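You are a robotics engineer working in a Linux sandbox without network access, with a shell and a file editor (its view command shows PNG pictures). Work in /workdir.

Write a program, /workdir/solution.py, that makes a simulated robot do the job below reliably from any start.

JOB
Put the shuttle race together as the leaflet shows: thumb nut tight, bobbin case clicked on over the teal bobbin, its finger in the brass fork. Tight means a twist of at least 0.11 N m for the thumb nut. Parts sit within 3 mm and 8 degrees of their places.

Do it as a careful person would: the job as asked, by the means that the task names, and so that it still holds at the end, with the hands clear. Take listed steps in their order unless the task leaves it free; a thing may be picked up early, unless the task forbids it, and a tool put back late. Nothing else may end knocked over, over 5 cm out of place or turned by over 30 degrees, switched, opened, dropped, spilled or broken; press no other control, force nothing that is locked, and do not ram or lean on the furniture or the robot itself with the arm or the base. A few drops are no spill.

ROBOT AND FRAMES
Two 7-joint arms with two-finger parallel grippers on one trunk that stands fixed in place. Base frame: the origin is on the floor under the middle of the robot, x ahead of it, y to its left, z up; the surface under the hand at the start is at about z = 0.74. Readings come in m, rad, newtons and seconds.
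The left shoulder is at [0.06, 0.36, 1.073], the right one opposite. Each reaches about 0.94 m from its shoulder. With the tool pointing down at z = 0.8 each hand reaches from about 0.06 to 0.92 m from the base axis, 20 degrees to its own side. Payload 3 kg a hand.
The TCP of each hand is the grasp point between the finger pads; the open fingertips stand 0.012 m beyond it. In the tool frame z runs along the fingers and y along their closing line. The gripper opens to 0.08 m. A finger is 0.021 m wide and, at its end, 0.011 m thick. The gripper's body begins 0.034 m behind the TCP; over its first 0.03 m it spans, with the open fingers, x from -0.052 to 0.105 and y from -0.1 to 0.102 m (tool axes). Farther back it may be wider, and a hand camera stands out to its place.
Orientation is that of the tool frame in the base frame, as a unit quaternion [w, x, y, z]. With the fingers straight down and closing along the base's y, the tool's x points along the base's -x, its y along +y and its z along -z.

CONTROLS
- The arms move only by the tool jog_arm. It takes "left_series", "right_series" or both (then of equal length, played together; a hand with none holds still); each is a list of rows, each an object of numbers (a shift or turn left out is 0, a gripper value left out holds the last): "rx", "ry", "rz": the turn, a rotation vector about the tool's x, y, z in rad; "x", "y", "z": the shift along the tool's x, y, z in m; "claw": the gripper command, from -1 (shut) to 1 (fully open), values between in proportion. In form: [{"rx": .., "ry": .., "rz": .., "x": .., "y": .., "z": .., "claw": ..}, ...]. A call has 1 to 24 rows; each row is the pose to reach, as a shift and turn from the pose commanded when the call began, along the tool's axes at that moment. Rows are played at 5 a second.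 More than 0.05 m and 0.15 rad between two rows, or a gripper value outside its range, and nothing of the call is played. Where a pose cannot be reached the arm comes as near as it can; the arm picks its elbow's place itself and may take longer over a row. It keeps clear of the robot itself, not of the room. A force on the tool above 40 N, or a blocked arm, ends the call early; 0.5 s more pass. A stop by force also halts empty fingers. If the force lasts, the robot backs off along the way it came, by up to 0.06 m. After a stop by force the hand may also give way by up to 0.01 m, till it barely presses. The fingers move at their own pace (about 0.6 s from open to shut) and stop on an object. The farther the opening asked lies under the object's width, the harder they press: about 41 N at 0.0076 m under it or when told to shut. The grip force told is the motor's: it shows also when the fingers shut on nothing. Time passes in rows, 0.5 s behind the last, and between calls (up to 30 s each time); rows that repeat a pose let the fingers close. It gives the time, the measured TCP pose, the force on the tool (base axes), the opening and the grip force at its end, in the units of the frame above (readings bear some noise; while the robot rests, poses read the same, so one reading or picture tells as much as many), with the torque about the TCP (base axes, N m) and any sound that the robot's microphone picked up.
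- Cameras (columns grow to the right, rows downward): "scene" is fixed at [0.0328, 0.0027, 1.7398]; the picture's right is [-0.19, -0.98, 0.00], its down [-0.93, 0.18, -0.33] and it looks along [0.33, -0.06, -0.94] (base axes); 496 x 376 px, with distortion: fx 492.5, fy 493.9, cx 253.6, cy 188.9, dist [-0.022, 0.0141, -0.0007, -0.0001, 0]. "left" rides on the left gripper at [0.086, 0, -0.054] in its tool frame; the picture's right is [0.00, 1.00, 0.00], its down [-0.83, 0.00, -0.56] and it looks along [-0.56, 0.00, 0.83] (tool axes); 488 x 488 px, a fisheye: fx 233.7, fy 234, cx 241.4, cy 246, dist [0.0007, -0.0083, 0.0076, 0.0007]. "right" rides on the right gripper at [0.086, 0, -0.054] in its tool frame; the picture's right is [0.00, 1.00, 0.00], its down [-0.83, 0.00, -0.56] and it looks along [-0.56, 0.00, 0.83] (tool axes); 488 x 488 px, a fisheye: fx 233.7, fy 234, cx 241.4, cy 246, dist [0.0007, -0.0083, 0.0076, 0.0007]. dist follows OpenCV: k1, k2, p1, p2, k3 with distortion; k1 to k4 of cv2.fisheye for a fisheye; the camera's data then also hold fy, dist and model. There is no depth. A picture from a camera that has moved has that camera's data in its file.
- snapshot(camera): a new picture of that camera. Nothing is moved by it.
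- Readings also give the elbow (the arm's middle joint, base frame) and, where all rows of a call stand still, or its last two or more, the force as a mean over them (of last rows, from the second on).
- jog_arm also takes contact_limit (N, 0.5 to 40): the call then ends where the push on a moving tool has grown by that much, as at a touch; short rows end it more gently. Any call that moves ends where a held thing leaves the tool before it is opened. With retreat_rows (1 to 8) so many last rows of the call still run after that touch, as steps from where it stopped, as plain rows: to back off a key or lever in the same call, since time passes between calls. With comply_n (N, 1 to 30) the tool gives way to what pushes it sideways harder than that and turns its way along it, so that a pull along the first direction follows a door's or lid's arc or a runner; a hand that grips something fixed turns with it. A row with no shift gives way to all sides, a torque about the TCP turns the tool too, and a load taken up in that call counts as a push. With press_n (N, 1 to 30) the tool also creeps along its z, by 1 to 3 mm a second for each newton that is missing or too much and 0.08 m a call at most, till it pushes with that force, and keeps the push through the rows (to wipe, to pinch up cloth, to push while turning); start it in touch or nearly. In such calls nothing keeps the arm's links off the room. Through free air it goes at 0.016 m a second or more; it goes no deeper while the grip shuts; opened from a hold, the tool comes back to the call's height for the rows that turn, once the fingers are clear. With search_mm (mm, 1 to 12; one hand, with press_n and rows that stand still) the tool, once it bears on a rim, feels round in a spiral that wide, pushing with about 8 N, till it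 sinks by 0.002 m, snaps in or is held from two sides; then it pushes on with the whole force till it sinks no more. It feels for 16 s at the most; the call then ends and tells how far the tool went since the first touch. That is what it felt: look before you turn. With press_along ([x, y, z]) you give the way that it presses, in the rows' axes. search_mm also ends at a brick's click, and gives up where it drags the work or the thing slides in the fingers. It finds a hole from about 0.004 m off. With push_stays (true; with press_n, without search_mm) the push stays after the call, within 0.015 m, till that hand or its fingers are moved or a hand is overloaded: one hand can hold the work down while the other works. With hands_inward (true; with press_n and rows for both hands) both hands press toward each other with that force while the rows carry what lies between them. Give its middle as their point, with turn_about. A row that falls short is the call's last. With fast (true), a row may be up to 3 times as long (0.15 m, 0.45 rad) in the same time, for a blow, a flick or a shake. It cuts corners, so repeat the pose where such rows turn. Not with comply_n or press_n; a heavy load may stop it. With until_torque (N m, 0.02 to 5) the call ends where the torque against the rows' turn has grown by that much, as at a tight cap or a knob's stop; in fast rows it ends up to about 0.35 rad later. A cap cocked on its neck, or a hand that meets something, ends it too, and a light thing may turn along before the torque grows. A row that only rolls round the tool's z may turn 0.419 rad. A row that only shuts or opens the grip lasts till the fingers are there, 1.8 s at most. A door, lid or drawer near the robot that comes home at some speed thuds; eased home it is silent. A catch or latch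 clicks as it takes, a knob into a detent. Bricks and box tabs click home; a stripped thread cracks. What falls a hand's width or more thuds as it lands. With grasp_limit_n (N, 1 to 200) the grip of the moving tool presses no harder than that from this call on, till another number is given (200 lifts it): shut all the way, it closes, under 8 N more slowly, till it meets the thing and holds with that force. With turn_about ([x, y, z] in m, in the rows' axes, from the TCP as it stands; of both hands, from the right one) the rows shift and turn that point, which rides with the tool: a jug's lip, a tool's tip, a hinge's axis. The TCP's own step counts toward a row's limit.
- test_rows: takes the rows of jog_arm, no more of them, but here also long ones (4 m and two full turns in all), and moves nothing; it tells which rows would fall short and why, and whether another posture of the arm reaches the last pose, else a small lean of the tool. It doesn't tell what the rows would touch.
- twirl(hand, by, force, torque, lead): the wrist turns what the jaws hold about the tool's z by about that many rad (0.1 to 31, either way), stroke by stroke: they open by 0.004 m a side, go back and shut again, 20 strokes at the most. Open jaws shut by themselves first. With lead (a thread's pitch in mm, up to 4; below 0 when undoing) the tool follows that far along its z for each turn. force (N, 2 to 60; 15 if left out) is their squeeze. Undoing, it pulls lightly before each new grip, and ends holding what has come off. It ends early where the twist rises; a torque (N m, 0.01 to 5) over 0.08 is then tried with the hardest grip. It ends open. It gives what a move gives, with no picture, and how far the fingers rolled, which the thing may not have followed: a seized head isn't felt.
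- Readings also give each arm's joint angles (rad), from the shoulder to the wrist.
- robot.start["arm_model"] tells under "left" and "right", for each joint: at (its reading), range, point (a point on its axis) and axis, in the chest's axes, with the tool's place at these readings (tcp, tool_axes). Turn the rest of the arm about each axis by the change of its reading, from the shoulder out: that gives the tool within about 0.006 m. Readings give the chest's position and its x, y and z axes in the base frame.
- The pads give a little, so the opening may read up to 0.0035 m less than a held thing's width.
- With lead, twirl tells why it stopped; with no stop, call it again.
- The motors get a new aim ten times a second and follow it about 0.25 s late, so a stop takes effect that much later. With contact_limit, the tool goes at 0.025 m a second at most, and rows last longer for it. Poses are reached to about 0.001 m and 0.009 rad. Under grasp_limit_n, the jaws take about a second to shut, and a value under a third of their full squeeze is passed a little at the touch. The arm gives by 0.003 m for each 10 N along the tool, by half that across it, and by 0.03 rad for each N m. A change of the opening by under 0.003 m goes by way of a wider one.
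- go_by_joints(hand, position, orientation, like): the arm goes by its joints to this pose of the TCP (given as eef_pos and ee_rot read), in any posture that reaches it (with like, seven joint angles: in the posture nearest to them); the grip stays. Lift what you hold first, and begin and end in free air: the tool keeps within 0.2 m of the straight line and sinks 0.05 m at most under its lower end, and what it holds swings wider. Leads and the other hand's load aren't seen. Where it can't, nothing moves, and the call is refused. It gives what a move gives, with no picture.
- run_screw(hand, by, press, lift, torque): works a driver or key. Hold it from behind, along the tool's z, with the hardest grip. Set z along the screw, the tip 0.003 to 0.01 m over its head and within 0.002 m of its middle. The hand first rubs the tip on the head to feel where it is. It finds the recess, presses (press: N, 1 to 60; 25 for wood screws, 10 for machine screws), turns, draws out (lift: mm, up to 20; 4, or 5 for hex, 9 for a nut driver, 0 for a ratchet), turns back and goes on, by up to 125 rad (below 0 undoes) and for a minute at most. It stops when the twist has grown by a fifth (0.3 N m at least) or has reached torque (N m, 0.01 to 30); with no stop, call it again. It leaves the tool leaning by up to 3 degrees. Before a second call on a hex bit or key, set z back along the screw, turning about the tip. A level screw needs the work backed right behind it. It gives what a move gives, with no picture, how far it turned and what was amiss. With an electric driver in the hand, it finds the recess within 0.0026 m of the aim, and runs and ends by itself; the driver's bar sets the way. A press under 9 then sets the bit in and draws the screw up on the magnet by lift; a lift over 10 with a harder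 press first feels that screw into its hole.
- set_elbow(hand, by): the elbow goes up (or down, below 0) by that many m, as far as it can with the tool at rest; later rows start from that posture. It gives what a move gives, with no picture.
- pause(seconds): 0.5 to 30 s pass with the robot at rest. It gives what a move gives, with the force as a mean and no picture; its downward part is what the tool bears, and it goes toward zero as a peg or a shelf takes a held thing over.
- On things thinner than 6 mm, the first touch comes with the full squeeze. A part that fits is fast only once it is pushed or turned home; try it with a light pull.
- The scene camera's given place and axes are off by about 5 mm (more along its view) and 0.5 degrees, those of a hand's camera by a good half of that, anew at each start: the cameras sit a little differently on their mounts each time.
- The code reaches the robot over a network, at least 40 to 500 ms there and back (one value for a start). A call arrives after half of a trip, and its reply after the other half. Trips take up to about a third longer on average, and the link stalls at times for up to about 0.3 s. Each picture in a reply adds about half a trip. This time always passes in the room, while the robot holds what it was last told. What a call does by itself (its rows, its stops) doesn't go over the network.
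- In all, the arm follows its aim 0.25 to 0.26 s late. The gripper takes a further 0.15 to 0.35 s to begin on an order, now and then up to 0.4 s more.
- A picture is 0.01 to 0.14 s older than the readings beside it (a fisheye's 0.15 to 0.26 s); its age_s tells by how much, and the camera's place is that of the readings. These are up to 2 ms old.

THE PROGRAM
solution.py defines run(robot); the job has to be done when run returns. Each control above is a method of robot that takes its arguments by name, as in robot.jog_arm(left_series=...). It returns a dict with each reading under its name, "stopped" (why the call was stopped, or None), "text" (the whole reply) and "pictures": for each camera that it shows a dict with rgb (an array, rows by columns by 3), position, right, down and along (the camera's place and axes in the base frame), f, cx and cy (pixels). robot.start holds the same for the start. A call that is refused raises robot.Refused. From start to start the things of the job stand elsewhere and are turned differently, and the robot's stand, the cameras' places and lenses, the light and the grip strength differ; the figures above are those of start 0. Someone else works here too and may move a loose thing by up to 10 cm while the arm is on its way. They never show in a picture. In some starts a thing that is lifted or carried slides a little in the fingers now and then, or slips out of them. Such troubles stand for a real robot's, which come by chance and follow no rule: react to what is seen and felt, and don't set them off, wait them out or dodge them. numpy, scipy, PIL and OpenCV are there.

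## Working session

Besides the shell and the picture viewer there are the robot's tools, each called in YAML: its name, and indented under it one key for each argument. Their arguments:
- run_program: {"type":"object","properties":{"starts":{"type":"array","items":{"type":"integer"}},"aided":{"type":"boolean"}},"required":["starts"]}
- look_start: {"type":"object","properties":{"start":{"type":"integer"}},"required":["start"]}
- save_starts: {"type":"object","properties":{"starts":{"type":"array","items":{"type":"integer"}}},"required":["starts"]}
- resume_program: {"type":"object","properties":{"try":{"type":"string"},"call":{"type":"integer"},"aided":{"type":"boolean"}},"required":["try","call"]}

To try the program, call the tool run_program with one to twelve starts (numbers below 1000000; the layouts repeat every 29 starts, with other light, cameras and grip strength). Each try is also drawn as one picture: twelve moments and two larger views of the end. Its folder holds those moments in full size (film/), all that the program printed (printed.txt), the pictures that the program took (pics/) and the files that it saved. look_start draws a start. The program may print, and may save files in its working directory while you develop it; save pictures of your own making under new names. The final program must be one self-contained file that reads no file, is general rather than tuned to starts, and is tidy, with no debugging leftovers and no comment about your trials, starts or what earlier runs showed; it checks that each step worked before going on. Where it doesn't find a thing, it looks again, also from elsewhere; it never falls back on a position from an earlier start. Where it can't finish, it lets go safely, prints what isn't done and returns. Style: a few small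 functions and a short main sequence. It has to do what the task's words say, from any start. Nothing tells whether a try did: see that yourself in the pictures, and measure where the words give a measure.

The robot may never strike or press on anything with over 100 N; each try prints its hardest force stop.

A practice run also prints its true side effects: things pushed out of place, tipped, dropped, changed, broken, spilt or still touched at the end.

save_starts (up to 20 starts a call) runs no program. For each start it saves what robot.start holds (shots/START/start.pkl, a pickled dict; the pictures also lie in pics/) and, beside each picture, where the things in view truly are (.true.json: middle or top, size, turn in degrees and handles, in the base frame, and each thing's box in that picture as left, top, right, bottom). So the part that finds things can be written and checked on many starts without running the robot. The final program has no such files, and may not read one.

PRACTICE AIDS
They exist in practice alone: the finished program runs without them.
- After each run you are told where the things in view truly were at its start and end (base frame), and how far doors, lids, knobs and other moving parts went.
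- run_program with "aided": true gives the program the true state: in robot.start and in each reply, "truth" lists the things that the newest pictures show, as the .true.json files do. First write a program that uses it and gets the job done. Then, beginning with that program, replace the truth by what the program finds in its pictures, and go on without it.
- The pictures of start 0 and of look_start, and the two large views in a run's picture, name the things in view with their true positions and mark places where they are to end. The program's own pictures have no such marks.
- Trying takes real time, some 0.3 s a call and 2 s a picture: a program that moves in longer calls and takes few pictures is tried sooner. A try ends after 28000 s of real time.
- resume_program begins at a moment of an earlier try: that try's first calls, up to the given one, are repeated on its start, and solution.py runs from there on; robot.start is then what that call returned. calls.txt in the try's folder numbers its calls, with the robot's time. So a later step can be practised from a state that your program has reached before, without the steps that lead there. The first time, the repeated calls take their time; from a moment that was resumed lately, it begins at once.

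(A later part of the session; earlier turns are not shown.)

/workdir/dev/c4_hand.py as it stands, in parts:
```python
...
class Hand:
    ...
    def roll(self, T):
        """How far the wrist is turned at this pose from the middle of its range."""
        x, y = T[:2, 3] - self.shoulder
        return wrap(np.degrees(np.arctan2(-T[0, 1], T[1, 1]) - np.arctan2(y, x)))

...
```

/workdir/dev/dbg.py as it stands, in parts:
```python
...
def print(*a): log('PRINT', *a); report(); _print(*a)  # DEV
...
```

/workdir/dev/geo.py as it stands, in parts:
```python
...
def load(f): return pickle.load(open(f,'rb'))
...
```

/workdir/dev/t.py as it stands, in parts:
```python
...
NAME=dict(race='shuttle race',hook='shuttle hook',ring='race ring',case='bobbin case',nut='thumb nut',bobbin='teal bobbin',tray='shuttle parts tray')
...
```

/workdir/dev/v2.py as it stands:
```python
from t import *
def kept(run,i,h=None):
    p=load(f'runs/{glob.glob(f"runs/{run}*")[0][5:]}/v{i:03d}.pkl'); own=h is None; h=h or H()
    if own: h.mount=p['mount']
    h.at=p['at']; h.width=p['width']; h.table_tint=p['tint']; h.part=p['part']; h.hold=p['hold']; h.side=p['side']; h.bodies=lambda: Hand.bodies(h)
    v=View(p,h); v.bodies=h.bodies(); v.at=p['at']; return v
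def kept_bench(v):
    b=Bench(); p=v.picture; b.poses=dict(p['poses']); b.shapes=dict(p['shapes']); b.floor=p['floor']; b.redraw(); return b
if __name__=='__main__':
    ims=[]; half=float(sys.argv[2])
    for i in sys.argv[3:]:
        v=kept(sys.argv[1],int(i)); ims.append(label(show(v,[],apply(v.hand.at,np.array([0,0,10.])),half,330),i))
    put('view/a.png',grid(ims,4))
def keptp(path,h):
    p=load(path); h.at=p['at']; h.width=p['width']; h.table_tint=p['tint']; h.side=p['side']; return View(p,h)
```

```bash
cd /workdir; for s in 87 90 91 93 94 95 99 100 101 106 110 115; do echo "== $s"; grep -E "jog|PRINT|mount|touch" runs/030_start$s/log.txt | cut -c1-230; done
```

```text
== 87
[12 c46 98s] mount [ 0.44  3.61 -2.28] [-0.13  3.67 -2.28  0.01  0.14  0.23] 0.58 [ 0.1  0.2 -0.   0.2  0.   0. ]
[13 c53 111s] touch True -0.2
[39 c229 444s] PRINT Trying again: row 1 steps farther than a row can; nothing moved.
[43 c248 475s]   jog None [ 10.25   3.66   0.06   0.05  -0.12 -19.  ] {}
[43 c248 475s] PRINT Gave up: the hand did not get where it was sent. Not fitted: nut, case.
[43 c251 478s]   jog None [  2.82   0.57 120.89   0.     0.     0.  ] {}
== 90
[12 c43 106s] mount [-3.65 -2.55  1.48] [-3.29 -3.28  1.33 -0.27 -0.17  0.09] 0.57 [-0.1 -0.   0.  -0.   0.   0. ]
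[13 c50 122s] touch True -0.2
[30 c130 295s]   jog stopped in row 4 (right hand): the held thing left the tool; the commanded pose is now the measured one [-0.4  -0.13 -0.35  0.08  0.14  0.02] {'contact_limit': 5}
[30 c132 299s] PRINT Trying again: the ring did not come up.
[34 c151 334s]   jog stopped in row 3 (right hand): the held thing left the tool; the commanded pose is now the measured one [-173.12   75.58    7.13   11.87   17.18 -113.93] {}
[34 c151 334s] PRINT Trying again: stopped in row 3 (right hand): the held thing left the tool; the commanded pose is now the measured one.
[55 c320 688s] PRINT Trying again: the case does not sit right.
[89 c456 986s] PRINT The shuttle race is together.
== 91
[9 c37 88s]   jog None [ 44.64 -41.46  -0.1    0.14  -0.08  50.32] {}
[9 c37 88s] PRINT Gave up: the hand did not get where it was sent. Not fitted: hook, bobbin, ring, nut, case.
[9 c40 92s]   jog None [ 0.91 -2.61 20.6  -0.11  0.02  0.  ] {}
== 93
[12 c46 97s] mount [ 1.94  0.16 -0.88] [ 1.31  0.34 -0.82  0.06  0.22  0.14] 0.64 [ 0.2 -0.2 -0.   0.2  0.   0. ]
[13 c54 112s] touch True -0.1
[17 c73 163s]   jog stopped in row 7 (right hand): the held thing left the tool; the commanded pose is now the measured one [-326.24  -67.54   -4.58    0.14   -0.69  -34.95] {}
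[17 c73 163s] PRINT Trying again: stopped in row 7 (right hand): the held thing left the tool; the commanded pose is now the measured one.
[25 c107 216s]   jog stopped in row 8 (right hand): the held thing left the tool; the commanded pose is now the measured one [-293.27  -67.73   -3.67    0.27   -0.83  -32.26] {}
[25 c107 216s] PRINT Trying again: stopped in row 8 (right hand): the held thing left the tool; the commanded pose is now the measured one.
[67 c285 486s] PRINT Gave up: the ring is not to be seen. Not fitted: ring, nut, case.
== 94
[12 c43 105s] mount [-0.5   1.14 -4.08] [-0.24  1.37 -3.92  0.12  0.05 -0.31] 0.59 [ 0.4  0.   0.  -0.3  0.   0. ]
[13 c50 120s] touch True 0.1
[30 c118 257s]   jog None [-19.5    4.33  -0.7   -0.11   0.23   1.34] {}
[30 c118 257s] PRINT Gave up: the hand did not get where it was sent. Not fitted: bobbin, ring, nut, case.
[30 c121 261s]   jog None [-3.32  1.36 69.89  0.    0.   -0.  ] {}
== 95
[12 c43 101s] mount [ 0.04 -2.53  1.65] [-0.64 -2.33  1.69  0.1   0.15  0.27] 0.56 [ 0.1  0.4 -0.   0.4  0.   0. ]
[13 c51 117s] touch True 0.1
[33 c161 316s] PRINT Trying again: the bobbin does not go in.
[54 c324 630s] PRINT Trying again: row 1 steps farther than a row can; nothing moved.
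[58 c339 657s]   jog None [  56.93   15.46    0.37   -0.07    0.27 -123.66] {}
[58 c339 657s] PRINT Gave up: the hand did not get where it was sent. Not fitted: nut, case.
[58 c342 661s]   jog None [ -0.63   1.17 119.4    0.39   0.14   0.  ] {}
== 99
[9 c37 78s]   jog None [36.64  0.2  -1.9   0.02 -0.35 29.27] {}
[9 c37 78s] PRINT Gave up: the hand did not get where it was sent. Not fitted: hook, bobbin, ring, nut, case.
== 100
[12 c47 101s] mount [ 0.26 -2.    0.03] [-0.18 -1.62  0.3   0.19  0.17  0.1 ] 0.54 [-0.1  0.2  0.  -0.4  0.   0. ]
[13 c55 116s] touch True -0.1
[53 c311 590s] PRINT Trying again: the case does not sit right.
[64 c353 676s]   jog None [297.47 534.15 215.55  -0.11   0.    40.5 ] {}
[64 c353 676s] PRINT Gave up: the hand did not get where it was sent. Not fitted: case.
[64 c355 678s]   jog None [-0.07  0.07 24.    0.   -0.    0.  ] {}
[64 c357 680s]   jog None [ -0.1   -0.22 120.    -0.    -0.     0.  ] {}
== 101
[9 c37 91s]   jog None [ 10.88 -12.85   0.     0.18  -0.18  15.42] {}
[9 c37 91s] PRINT Gave up: the hand did not get where it was sent. Not fitted: hook, bobbin, ring, nut, case.
== 106
[12 c46 105s] mount [-1.51  1.34  1.63] [-1.3   1.49  1.77  0.07 -0.04 -0.07] 0.62 [-0.1  0.2  0.  -0.3  0.   0. ]
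[13 c54 121s] touch True 0.1
[29 c129 291s]   jog stopped in row 12 (right hand): the force on the tool passed its limit at 40 N (the readings are from after th [ 0.14  0.67  0.67  0.24 -0.1  -0.16] {'contact_limit': 4}
[56 c338 710s] PRINT Trying again: the case does not sit right.
[90 c473 992s] PRINT The shuttle race is together.
== 110
[12 c43 90s] mount [-1.76  2.27 -5.78] [-1.37  1.74 -5.99 -0.24  0.08 -0.5 ] 0.56 [-0.5 -0.3  0.  -0.4  0.   0. ]
[13 c51 103s] touch True 0.2
[25 c117 213s] PRINT Trying again: the hook does not go in.
[63 c374 622s] PRINT Trying again: row 1 steps farther than a row can; nothing moved.
[66 c387 640s]   jog None [-39.69  64.81 -87.1    0.32   0.26  17.3 ] {}
[66 c387 640s] PRINT Gave up: the hand did not get where it was sent. Not fitted: nut, case.
[66 c390 643s]   jog None [ -0.51   4.44 120.07  -0.12  -0.11   0.  ] {}
== 115
[9 c37 84s]   jog None [ 34.82 -29.32  -1.1    0.11   0.03  36.93] {}
[9 c37 84s] PRINT Gave up: the hand did not get where it was sent. Not fitted: hook, bobbin, ring, nut, case.
[9 c41 88s]   jog None [ 2.4  -2.21 10.6  -0.36 -0.2   0.  ] {}
```

```bash
cd /workdir && tail -5 runs/030_start91/calls.txt | cut -c1-900; echo; sed -n 244,252p runs/030_start87/calls.txt | cut -c1-600; tail -12 runs/030_start87/log.txt; cat runs/030_start91/log.txt
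```

```text
36 87.0 s jog_arm
37 88.2 s pause
38 89.1 s jog_arm
39 90.6 s jog_arm
40 91.8 s pause

244 467.0 s pause
245 467.1 s snapshot
246 472.8 s jog_arm
247 474.0 s pause
248 475.1 s pause
249 476.4 s jog_arm
250 477.3 s jog_arm
251 478.4 s pause
[39 c218 422s] stroke 240.18 False 18.9 20.0 [-0.05, 0.02, 0.01] [ 1.05  0.98 21.5 ]
[39 c223 433s] stroke 240.13 False 18.5 20.3 [0.07, -0.05, 0.04] [ 1.24  1.48 20.7 ]
[39 c228 442s] stroke 45.45 True 18.6 20.2 [-0.02, 0.02, 0.08] [ 1.04  1.48 21.3 ]
[39 c229 444s] PRINT Trying again: row 1 steps farther than a row can; nothing moved.
[40 c234 449s]    follow race 0.57 [0.51 1.09 0.15] [ 0.3 -0.7 -0.2  0.5  0.   0. ]
[41 c238 454s]    follow race 0.45 [0.03 0.35 0.14] [-0.  -0.7 -0.2  0.6  0.   0. ]
[41 c238 454s] inspect nut [(0.25, 0), (0.18, 41), (0.14, 143)] [ -5.3   4.7 -18.9   0.    0.    0. ]
[41 c238 454s] inspect nut [(0.25, 0), (0.19, 88), (0.18, 41), (0.14, 143), (0.13, 81)] [ -5.3   4.7 -18.9   0.    0.    0. ]
[42 c241 460s]    follow race 0.59 [-0.1  -0.73 -0.03] [ 0.7 -0.8 -0.2  0.6  0.   0. ]
[43 c248 475s]   jog None [ 10.25   3.66   0.06   0.05  -0.12 -19.  ] {}
[43 c248 475s] PRINT Gave up: the hand did not get where it was sent. Not fitted: nut, case.
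[43 c251 478s]   jog None [  2.82   0.57 120.89   0.     0.     0.  ] {}
[8 c31 45s] tray 0.49 [ 3.3 -2.1 -0.   0.1  0.   0. ]
[9 c35 83s] race 0.69 [ 1.8  2.2  0.7 -0.3  0.2  0. ]
[9 c37 88s]   jog None [ 44.64 -41.46  -0.1    0.14  -0.08  50.32] {}
[9 c37 88s] PRINT Gave up: the hand did not get where it was sent. Not fitted: hook, bobbin, ring, nut, case.
[9 c40 92s]   jog None [ 0.91 -2.61 20.6  -0.11  0.02  0.  ] {}
```

View /workdir/runs/030_start91/film.png

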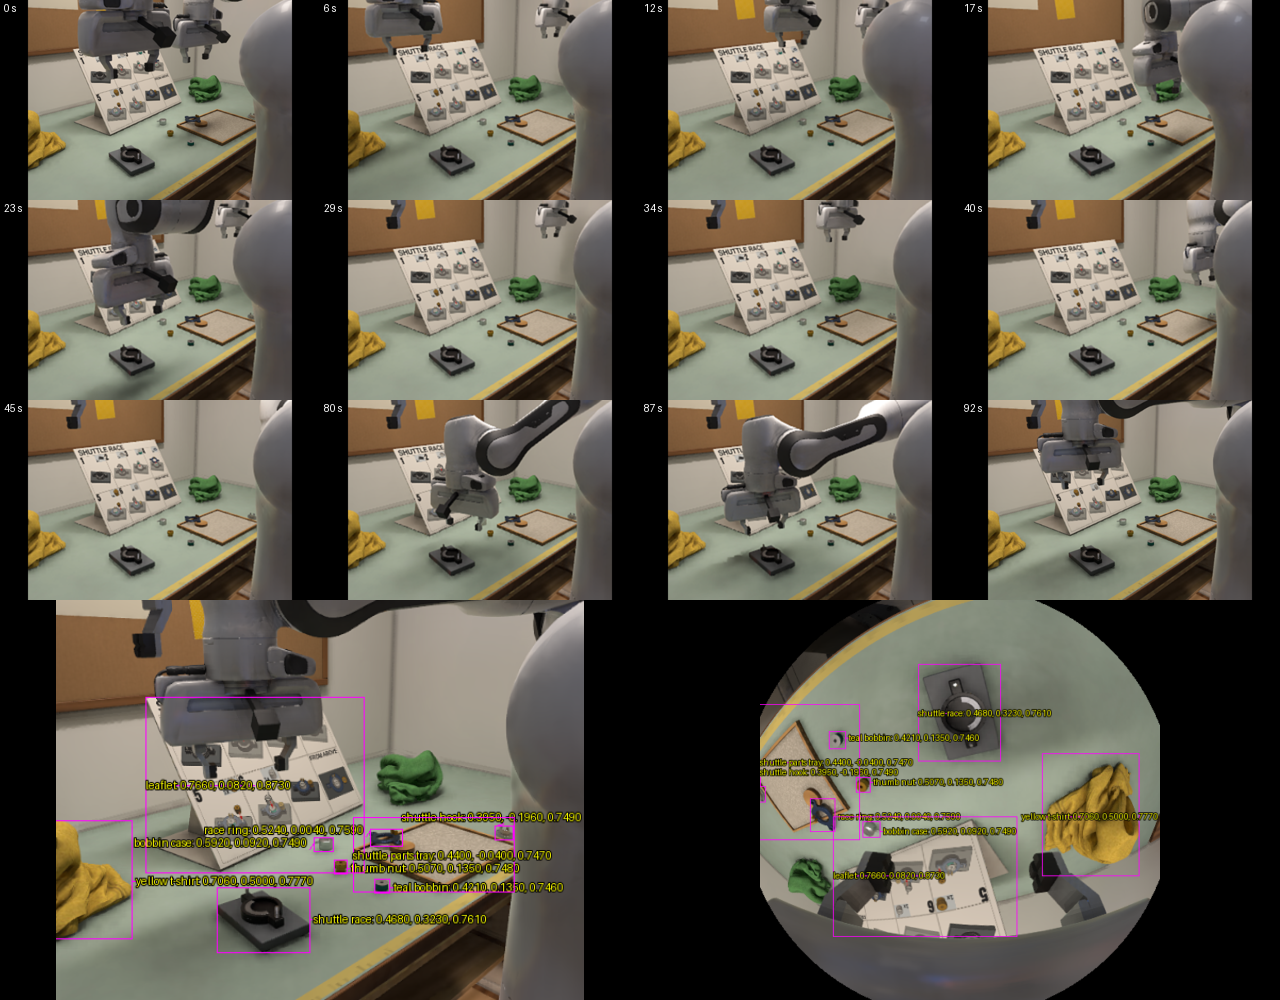

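```bash
cd /workdir && cat > dev/t17.py <<'E'
from t import *
for s in range(29):
    tr={}
    for k in range(8): tr.update(load(f'data/{s}/survey{k}.pkl')['truth'])
    P={k:np.array(tr[NAME[k]]['centre'][:2])*1000 for k in NAME if k!='tray'}
    out=f'{s:2d} race {P["race"]} '
    for side,y in ('R',-360),('L',360):
        d={k:norm(p-[60,y]) for k,p in P.items()}; parts=[v for k,v in d.items() if k!='race']
        out+=f'| {side} race {d["race"]:.0f} parts {min(parts):.0f}..{max(parts):.0f} '
    print(out)
import pickle
S=pickle.load(open(glob.glob('shots/*/start.pkl')[0],'rb')); print(S['arm_model']['right']); print(S['right_joint angles'])
E
python3 dev/t17.py
```

```text
 0 race [485.  91.] | R race 620 parts 265..441 | L race 503 parts 474..676 
 1 race [605. -77.] | R race 614 parts 452..609 | L race 699 parts 518..924 
 2 race [481.  12.] | R race 562 parts 456..680 | L race 546 parts 468..839 
 3 race [457. -14.] | R race 527 parts 447..632 | L race 545 parts 634..937 
 4 race [468. 323.] | R race 796 parts 373..698 | L race 410 parts 425..649 
 5 race [421. 140.] | R race 617 parts 436..708 | L race 423 parts 492..841 
 6 race [406.   1.] | R race 500 parts 413..618 | L race 499 parts 614..893 
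 7 race [478. 239.] | R race 730 parts 433..748 | L race 435 parts 476..755 
 8 race [479.  80.] | R race 608 parts 246..585 | L race 504 parts 385..839 
 9 race [426. 225.] | R race 690 parts 349..754 | L race 390 parts 374..583 
10 race [572.  87.] | R race 680 parts 503..654 | L race 580 parts 598..945 
11 race [515. 192.] | R race 715 parts 338..679 | L race 485 parts 417..787 
12 race [632. 180.] | R race 787 parts 496..790 | L race 600 parts 544..909 
13 race [574. 116.] | R race 701 parts 292..556 | L race 569 parts 522..850 
14 race [375. 329.] | R race 758 parts 386..648 | L race 317 parts 277..706 
15 race [531. 155.] | R race 698 parts 452..770 | L race 514 parts 612..808 
16 race [444. 183.] | R race 665 parts 328..788 | L race 423 parts 523..819 
17 race [465. 223.] | R race 710 parts 499..629 | L race 428 parts 442..767 
18 race [412.  64.] | R race 551 parts 366..597 | L race 460 parts 579..886 
19 race [406. 115.] | R race 588 parts 250..534 | L race 424 parts 397..786 
20 race [477. 112.] | R race 630 parts 369..534 | L race 485 parts 467..702 
21 race [572. 211.] | R race 767 parts 452..701 | L race 533 parts 678..825 
22 race [482. 139.] | R race 654 parts 335..525 | L race 476 parts 463..670 
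23 race [486. 189.] | R race 695 parts 348..530 | L race 459 parts 428..731 
24 race [610. -27.] | R race 643 parts 379..690 | L race 673 parts 514..930 
25 race [479. 125.] | R race 641 parts 357..698 | L race 480 parts 564..782 
26 race [557.  85.] | R race 667 parts 533..691 | L race 568 parts 536..956 
27 race [347. 207.] | R race 635 parts 271..491 | L race 325 parts 442..757 
28 race [471. 304.] | R race 781 parts 370..665 | L race 415 parts 361..586 
{'at': [0.08622, -0.10018, 0.07662, 2.36579, 0.00995, 0.87581, 0.15551], 'range': [[-2.86234, 2.86234], [-1.72788, 1.72788], [-2.86234, 2.86234], [0.10472, 3.03687], [-2.86234, 2.86234], [-0.57596, 3.12414], [-3.64774, 2.07694]], 'point': [[0.06, -0.36, 0.0], [0.06, -0.36, 0.0], [0.0285, -0.3627, 0.3144], [0.1095, -0.3494, 0.3226], [0.4529, -0.2946, 0.1401], [0.4529, -0.2946, 0.1401], [0.5399, -0.2809, 0.0331]], 'axis': [[0.0, 0.0, 1.0], [-0.086, 0.9963, 0.0], [-0.0996, -0.0086, 0.995], [-0.1616, 0.9868, -0.0076], [0.7587, 0.1193, -0.6405], [-0.1553, 0.9879, 0.0], [0.0, 0.0, -1.0]], 'slides': [False, False, False, False, False, False, False], 'tcp': [0.5399, -0.2809, -0.0669], 'tool_axes': [[-1.0, -0.0004, 0.0], [-0.0004, 1.0, 0.0], [0.0, 0.0, -1.0]]}
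[0.086, -0.099, 0.077, 2.365, 0.01, 0.876, 0.155]
```

```bash
cd /workdir && cat > dev/t18.py <<'E'
from v2 import *
import pickle
S=pickle.load(open(glob.glob('shots/*/start.pkl')[0],'rb')); print(S['arm_model']['left']['range'],S['left_joint angles'],S['left_eef_pos'])
class Hd(Hand):
    def __init__(s): s.shoulder=np.array([60,-360])
h=Hd()
for s in 87,95,100,110,94:
    fs=sorted(glob.glob(f'runs/030_start{s}/v*.pkl'))
    print(s,[(round(h.roll(p['at'])),round(norm(p['at'][:2,3]-h.shoulder)),round(p['at'][2,3])) for p in map(load,fs[-5:])])
allr=[round(h.roll(p['at'])) for f in glob.glob('runs/030*/v*.pkl') for p in [load(f)] if p['side']=='right']
print(np.histogram(allr,range(-180,181,10)))
E
python3 dev/t18.py; for s in 100 90 106; do echo == $s; grep -A8 -E "grip case" runs/030_start$s/log.txt | cut -c1-200;  grep -E "check case|insert case|press|located case" runs/030_start$s/log.txt | cut -c1-200; done
```

```text
[[-2.86234, 2.86234], [-1.72788, 1.72788], [-2.86234, 2.86234], [0.10472, 3.03687], [-2.86234, 2.86234], [-0.57596, 3.12414], [-3.64774, 2.07694]] [0.122, 0.028, 0.084, 2.168, -0.003, 0.946, 0.208] [0.5875, 0.2501, 1.0222]
87 [(-10, 648, 809), (84, 651, 812), (80, 649, 805), (80, 648, 944), (137, 756, 837)]
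95 [(-55, 645, 807), (84, 645, 810), (79, 645, 806), (80, 640, 949), (137, 792, 835)]
100 [(-30, 732, 896), (-26, 547, 812), (-26, 469, 811), (-27, 634, 810), (-116, 741, 810)]
110 [(-61, 707, 809), (-61, 708, 811), (105, 686, 811), (99, 705, 806), (100, 705, 946)]
94 [(42, 364, 811), (39, 327, 806), (95, 745, 812), (109, 748, 805), (104, 607, 808)]
(array([ 0,  0,  0,  0,  0, 13, 19,  6,  2,  1, 13,  6,  9, 22, 31, 56, 31, 53, 49, 23,  4,  3, 10, 17, 18, 27, 18,  5, 21, 10,  7,  5,  0,  0,  0,  0]), array([-180, -170, -160, -150, -140, -130, -120, -110, -100,  -90,  -80,  -70,  -60,  -50,  -40,  -30,  -20,  -10,    0,   10,   20,   30,   40,   50,   60,
         70,   80,   90,  100,  110,  120,  130,  140,  150,  160,  170,  180]))
== 100
[42 c249 492s] grip case [  0.   0.  20. 130.] 24.6 cost 0.07 0.0 roll -14.88
[43 c252 502s]    follow tray 0.33 [ 0.04  0.4  -0.01] [ 3.8  0.6 -0.1  0.1  0.   0. ]
[43 c252 502s] hover case 0.44 [-0.84  1.68  0.27 -0.04  0.16 -0.21]
[44 c257 510s] in hand case 0.45 [-0.53  0.01 -2.08] [-0.03  0.61 -0.53] 23.7 [-0.4 -0.5  1.2 -0.7  0.6  0. ]
[44 c257 510s] gripped case short -0.2 width 23.7 24.6 20.9
[45 c261 517s]    follow race 0.35 [-0.64  0.37  0.29] [ 0.9  1.3 -0.1 -0.1  0.   0. ]
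[45 c261 517s] in hand case 0.47 [-0.33  0.08 -2.07] [-0.07 -0.14 -2.31] 23.7 [ 0.3 -0.1  1.  -2.7  0.4  0. ]
[45 c264 523s] insert case [0 0] above 3.0 base [-0.01  0.16 36.46  0.18 -0.16 -0.08] tips 43.5 ('true', array([-1.7,  1.6, 37. ,  2. ]), 1)
[46 c268 527s]    follow race 0.32 [0.17 0.01 0.05] [ 0.9  1.1 -0.1 -0.1  0.   0. ]
[42 c249 492s] located case [ 0.   0.8 -0.9  0.8  0.   0. ]
[45 c264 523s] insert case [0 0] above 3.0 base [-0.01  0.16 36.46  0.18 -0.16 -0.08] tips 43.5 ('true', array([-1.7,  1.6, 37. ,  2. ]), 1)
[46 c271 533s] insert case [0 0] above 2.9 base [ 0.17  0.1  36.52  0.15 -0.07 -0.06] tips 43.4 ('true', array([-1.7,  1.6, 37. ,  2. ]), 1)
[47 c277 542s] insert case [0.9 0. ] above 2.8 base [ 0.55  0.03 36.43  0.05  0.16  0.03] tips 43.3 ('true', array([-0.5,  1.4, 37. ,  4. ]), 1)
[48 c283 551s] insert case [-0.45  0.78] above 2.9 base [-0.38  1.61 36.66  0.39  0.14  0.01] tips 43.4 ('true', array([-2.1,  2.8, 37. ,  6. ]), 1)
[49 c289 560s] insert case [-0.45 -0.78] above 2.6 base [-0.97 -0.89 36.23  0.09 -0.09 -0.11] tips 43.1 ('true', array([-2.2,  0.8, 37. ,  8. ]), 1)
[50 c295 569s] insert case [0.45 0.78] above 3.1 base [ 0.09  0.95 36.9  -0.15  0.1   0.1 ] tips 43.6 ('true', array([-1.8,  2.8, 37. ,  9. ]), 1)
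[51 c301 577s] insert case [-0.9  0. ] above 2.8 base [-0.86  0.42 36.55 -0.32  0.29  0.05] tips 43.3 ('true', array([-2.9,  2. , 37. ,  9. ]), 1)
[52 c307 586s] insert case [ 0.45 -0.78] above 0.3 base [ 0.69 -0.68 34.12 -0.03  0.32 -0.24] tips 40.8 ('true', array([-1. ,  1.7, 34. ,  9. ]), 1)
[53 c311 590s] check case 0.48 [ 0.03 -0.17  2.87  2.54 -0.14  0.02] ('true', array([-1.1,  0.7, 25. ,  9. ]), 4)
== 90
[51 c299 645s] grip case [  0.   0.  20. 130.] 24.6 cost 0.21 0.5 roll -42.86
[52 c304 657s]    follow tray 0.57 [ 0.71  0.59 -0.22] [ 0.2  0.1 -0.2 -0.4  0.   0. ]
[52 c304 657s] hover case 0.53 [-0.34  0.58  0.24 -0.19 -0.01  0.88]
[53 c309 666s] in hand case 0.54 [ 0.3   0.2  -1.91] [0.65 0.07 0.81] 23.8 [-0.2  0.8  1.7 -0.7  0.7  0. ]
[53 c309 666s] gripped case short 0.0 width 23.8 24.6 11.4
[54 c313 674s]    follow race 0.39 [0.48 0.61 0.35] [-0.9 -0.3 -0.2  0.3  0.   0. ]
[54 c313 674s] in hand case 0.5 [ 0.3   0.07 -1.46] [0.13 0.04 0.89] 23.8 [-0.1  0.8  0.5 -0.3  0.3  0. ]
[54 c316 683s] insert case [0 0] above -3.1 base [ 0.69 -1.01 29.66  0.18  0.22  0.32] tips 37.4 ('true', array([ 1.4,  0.5, 30. ,  2. ]), 1)
[55 c320 688s]    follow race 0.4 [ 0.33 -0.19  0.09] [-0.1  0.  -0.2 -0.6  0.   0. ]
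--
[84 c425 915s] grip case [  -2.57   -3.06   23.5  -130.  ] 24.6 cost 8.62 0.0 roll -25.38
[85 c428 926s]    follow race 0.37 [-0.21  0.11 -0.02] [ 0.3  0.1 -0.2 -0.8  0.   0. ]
[85 c428 926s] hover case 0.41 [-1.83 -1.62  0.22 -0.19  0.12  0.31]
[86 c433 941s] in hand case 0.23 [-0.22 -1.08 -0.15] [ 1.48  0.16 -1.17] 25.4 [ 1.2 -2.  -1.7 -1.7  1.5  1. ]
[86 c433 941s] gripped case short 0.4 width 25.4 24.6 14.0
[87 c437 946s]    follow race 0.42 [ 0.57 -0.27  0.  ] [ 0.   0.7 -0.2 -0.8  0.   0. ]
[87 c437 946s] in hand case 0.44 [ 0.04  0.37 -1.56] [-3.7   2.72 -0.38] 24.1 [ 0.4 -0.   2.7  2.6  4.9  6. ]
[87 c440 955s] insert case [0 0] above 4.7 base [ 0.05 -0.42 35.11 -0.02 -0.09  0.06] tips 45.2 ('true', array([ 0.7, -0.9, 35. , -4. ]), 1)
[88 c444 959s]    follow race 0.44 [-0.28 -0.15  0.07] [ 0.3  0.6 -0.2 -0.8  0.   0. ]
[51 c299 645s] located case [ 0.   0.6 -0.2 -0.5  0.   0. ]
[54 c316 683s] insert case [0 0] above -3.1 base [ 0.69 -1.01 29.66  0.18  0.22  0.32] tips 37.4 ('true', array([ 1.4,  0.5, 30. ,  2. ]), 1)
[55 c320 688s] check case 0.53 [-0.05 -0.28  2.35 -0.52 -0.96 -0.26] ('true', array([-1., -0., 25., -1.]), 0)
[84 c425 915s] located case [-0.3  1.  -1.9 -0.4  0.   0. ]
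[87 c440 955s] insert case [0 0] above 4.7 base [ 0.05 -0.42 35.11 -0.02 -0.09  0.06] tips 45.2 ('true', array([ 0.7, -0.9, 35. , -4. ]), 1)
[88 c447 968s] insert case [0 0] above -3.3 base [ 0.   -0.44 27.2  -0.08 -0.06  0.03] tips 37.2 ('true', array([-0.4, -0.8, 27. , -1. ]), 0)
[89 c451 974s] check case 0.53 [-0.57  0.36  2.13  1.39 -0.73 -2.06] ('true', array([-1., -0., 25., -1.]), 0)
[89 c455 984s] press 8 0.7 snap ('true', array([-0.4, -0.8, 24. , -1. ]), 0)
== 106
[51 c307 648s] grip case [   0.    0.   20. -130.] 24.6 cost 0.39 0.32 roll -78.99
[52 c312 662s]    follow tray 0.53 [-0.07 -0.48 -0.06] [-0.1 -0.8  0.1 -0.3  0.   0. ]
[52 c312 662s] hover case 0.54 [-1.14 -1.55  0.37  0.22 -0.04  0.51]
[53 c317 671s] in hand case 0.51 [-0.15 -0.23 -1.41] [0.14 0.16 0.27] 23.8 [-0.7 -0.3  0.7  0.2  0.2  0. ]
[53 c317 671s] gripped case short 0.7 width 23.8 24.6 14.0
[54 c323 683s]    follow race 0.41 [ 0.11 -0.17  0.2 ] [ 0.4  0.3  0.1 -0.1  0.   0. ]
[54 c323 683s] in hand case 0.59 [-0.15 -0.16 -1.6 ] [0.15 0.25 0.53] 23.8 [0.  0.1 1.4 0.1 0.4 0. ]
[54 c326 690s] insert case [0 0] above 1.7 base [-0.06  0.32 33.9  -0.13 -0.25  0.36] tips 42.2 ('true', array([-0.1,  0.2, 34. ,  0. ]), 1)
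[55 c329 693s]    follow race 0.4 [-0.03  0.27 -0.03] [ 0.6  0.3  0.1 -0.2  0.   0. ]
--
[86 c447 933s] grip case [   0.     0.    23.5 -130. ] 24.6 cost 6.41 0.31 roll 81.52
[87 c450 945s]    follow race 0.39 [-0.05 -0.72 -0.18] [0.1 0.4 0.1 0.  0.  0. ]
[87 c450 945s] hover case 0.42 [-0.09 -2.46  0.22 -0.23  0.11 -0.39]
[88 c455 959s] in hand case 0.33 [ 0.13  0.81 -1.55] [-1.61 -0.05 -3.99] 25.3 [-1.   0.9 -0.   1.6  1.6  1. ]
[88 c455 959s] gripped case short 0.79 width 25.3 24.6 13.8
[89 c460 965s]    follow race 0.42 [-0.43  0.45 -0.14] [ 0.6  0.8  0.1 -0.1  0.   0. ]
[89 c460 965s] in hand case 0.54 [ 1.02  0.47 -1.65] [-2.   -1.81 -4.57] 23.8 [-0.4 -0.1  1.3  0.6  2.9  3. ]
[89 c463 976s] insert case [0 0] above -4.21 base [-0.5  -0.01 24.16 -0.18 -0.02  0.24] tips 36.29 ('true', array([-0.2,  1.2, 25. ,  0. ]), 0)
[90 c468 982s]    follow race 0.4 [ 0.5  -0.2   0.12] [0.4 0.3 0.1 0.  0.  0. ]
[51 c307 648s] located case [-0.5  1.  -0.7 -0.1  0.   0. ]
[54 c326 690s] insert case [0 0] above 1.7 base [-0.06  0.32 33.9  -0.13 -0.25  0.36] tips 42.2 ('true', array([-0.1,  0.2, 34. ,  0. ]), 1)
[55 c333 704s] insert case [0 0] above -3.4 base [ 0.23 -0.1  28.66 -0.15 -0.22 -0.08] tips 37.1 ('true', array([-0.1,  0.2, 29. ,  0. ]), 1)
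[56 c338 710s] check case 0.57 [-0.48  0.36  2.35  0.17 -0.93 -0.68] ('true', array([-1.3,  0.2, 25. , -1. ]), 0)
[86 c447 933s] located case [ 0.6  1.1 -1.6  1.6  0.   0. ]
[89 c463 976s] insert case [0 0] above -4.21 base [-0.5  -0.01 24.16 -0.18 -0.02  0.24] tips 36.29 ('true', array([-0.2,  1.2, 25. ,  0. ]), 0)
[90 c468 982s] check case 0.58 [-0.38  0.26  1.78 -0.22 -0.66 -0.51] ('true', array([-0.2,  1.2, 25. ,  0. ]), 0)
[90 c472 991s] press 8 0.39 snap ('true', array([-0.3,  0.2, 24. , -1. ]), 0)
```

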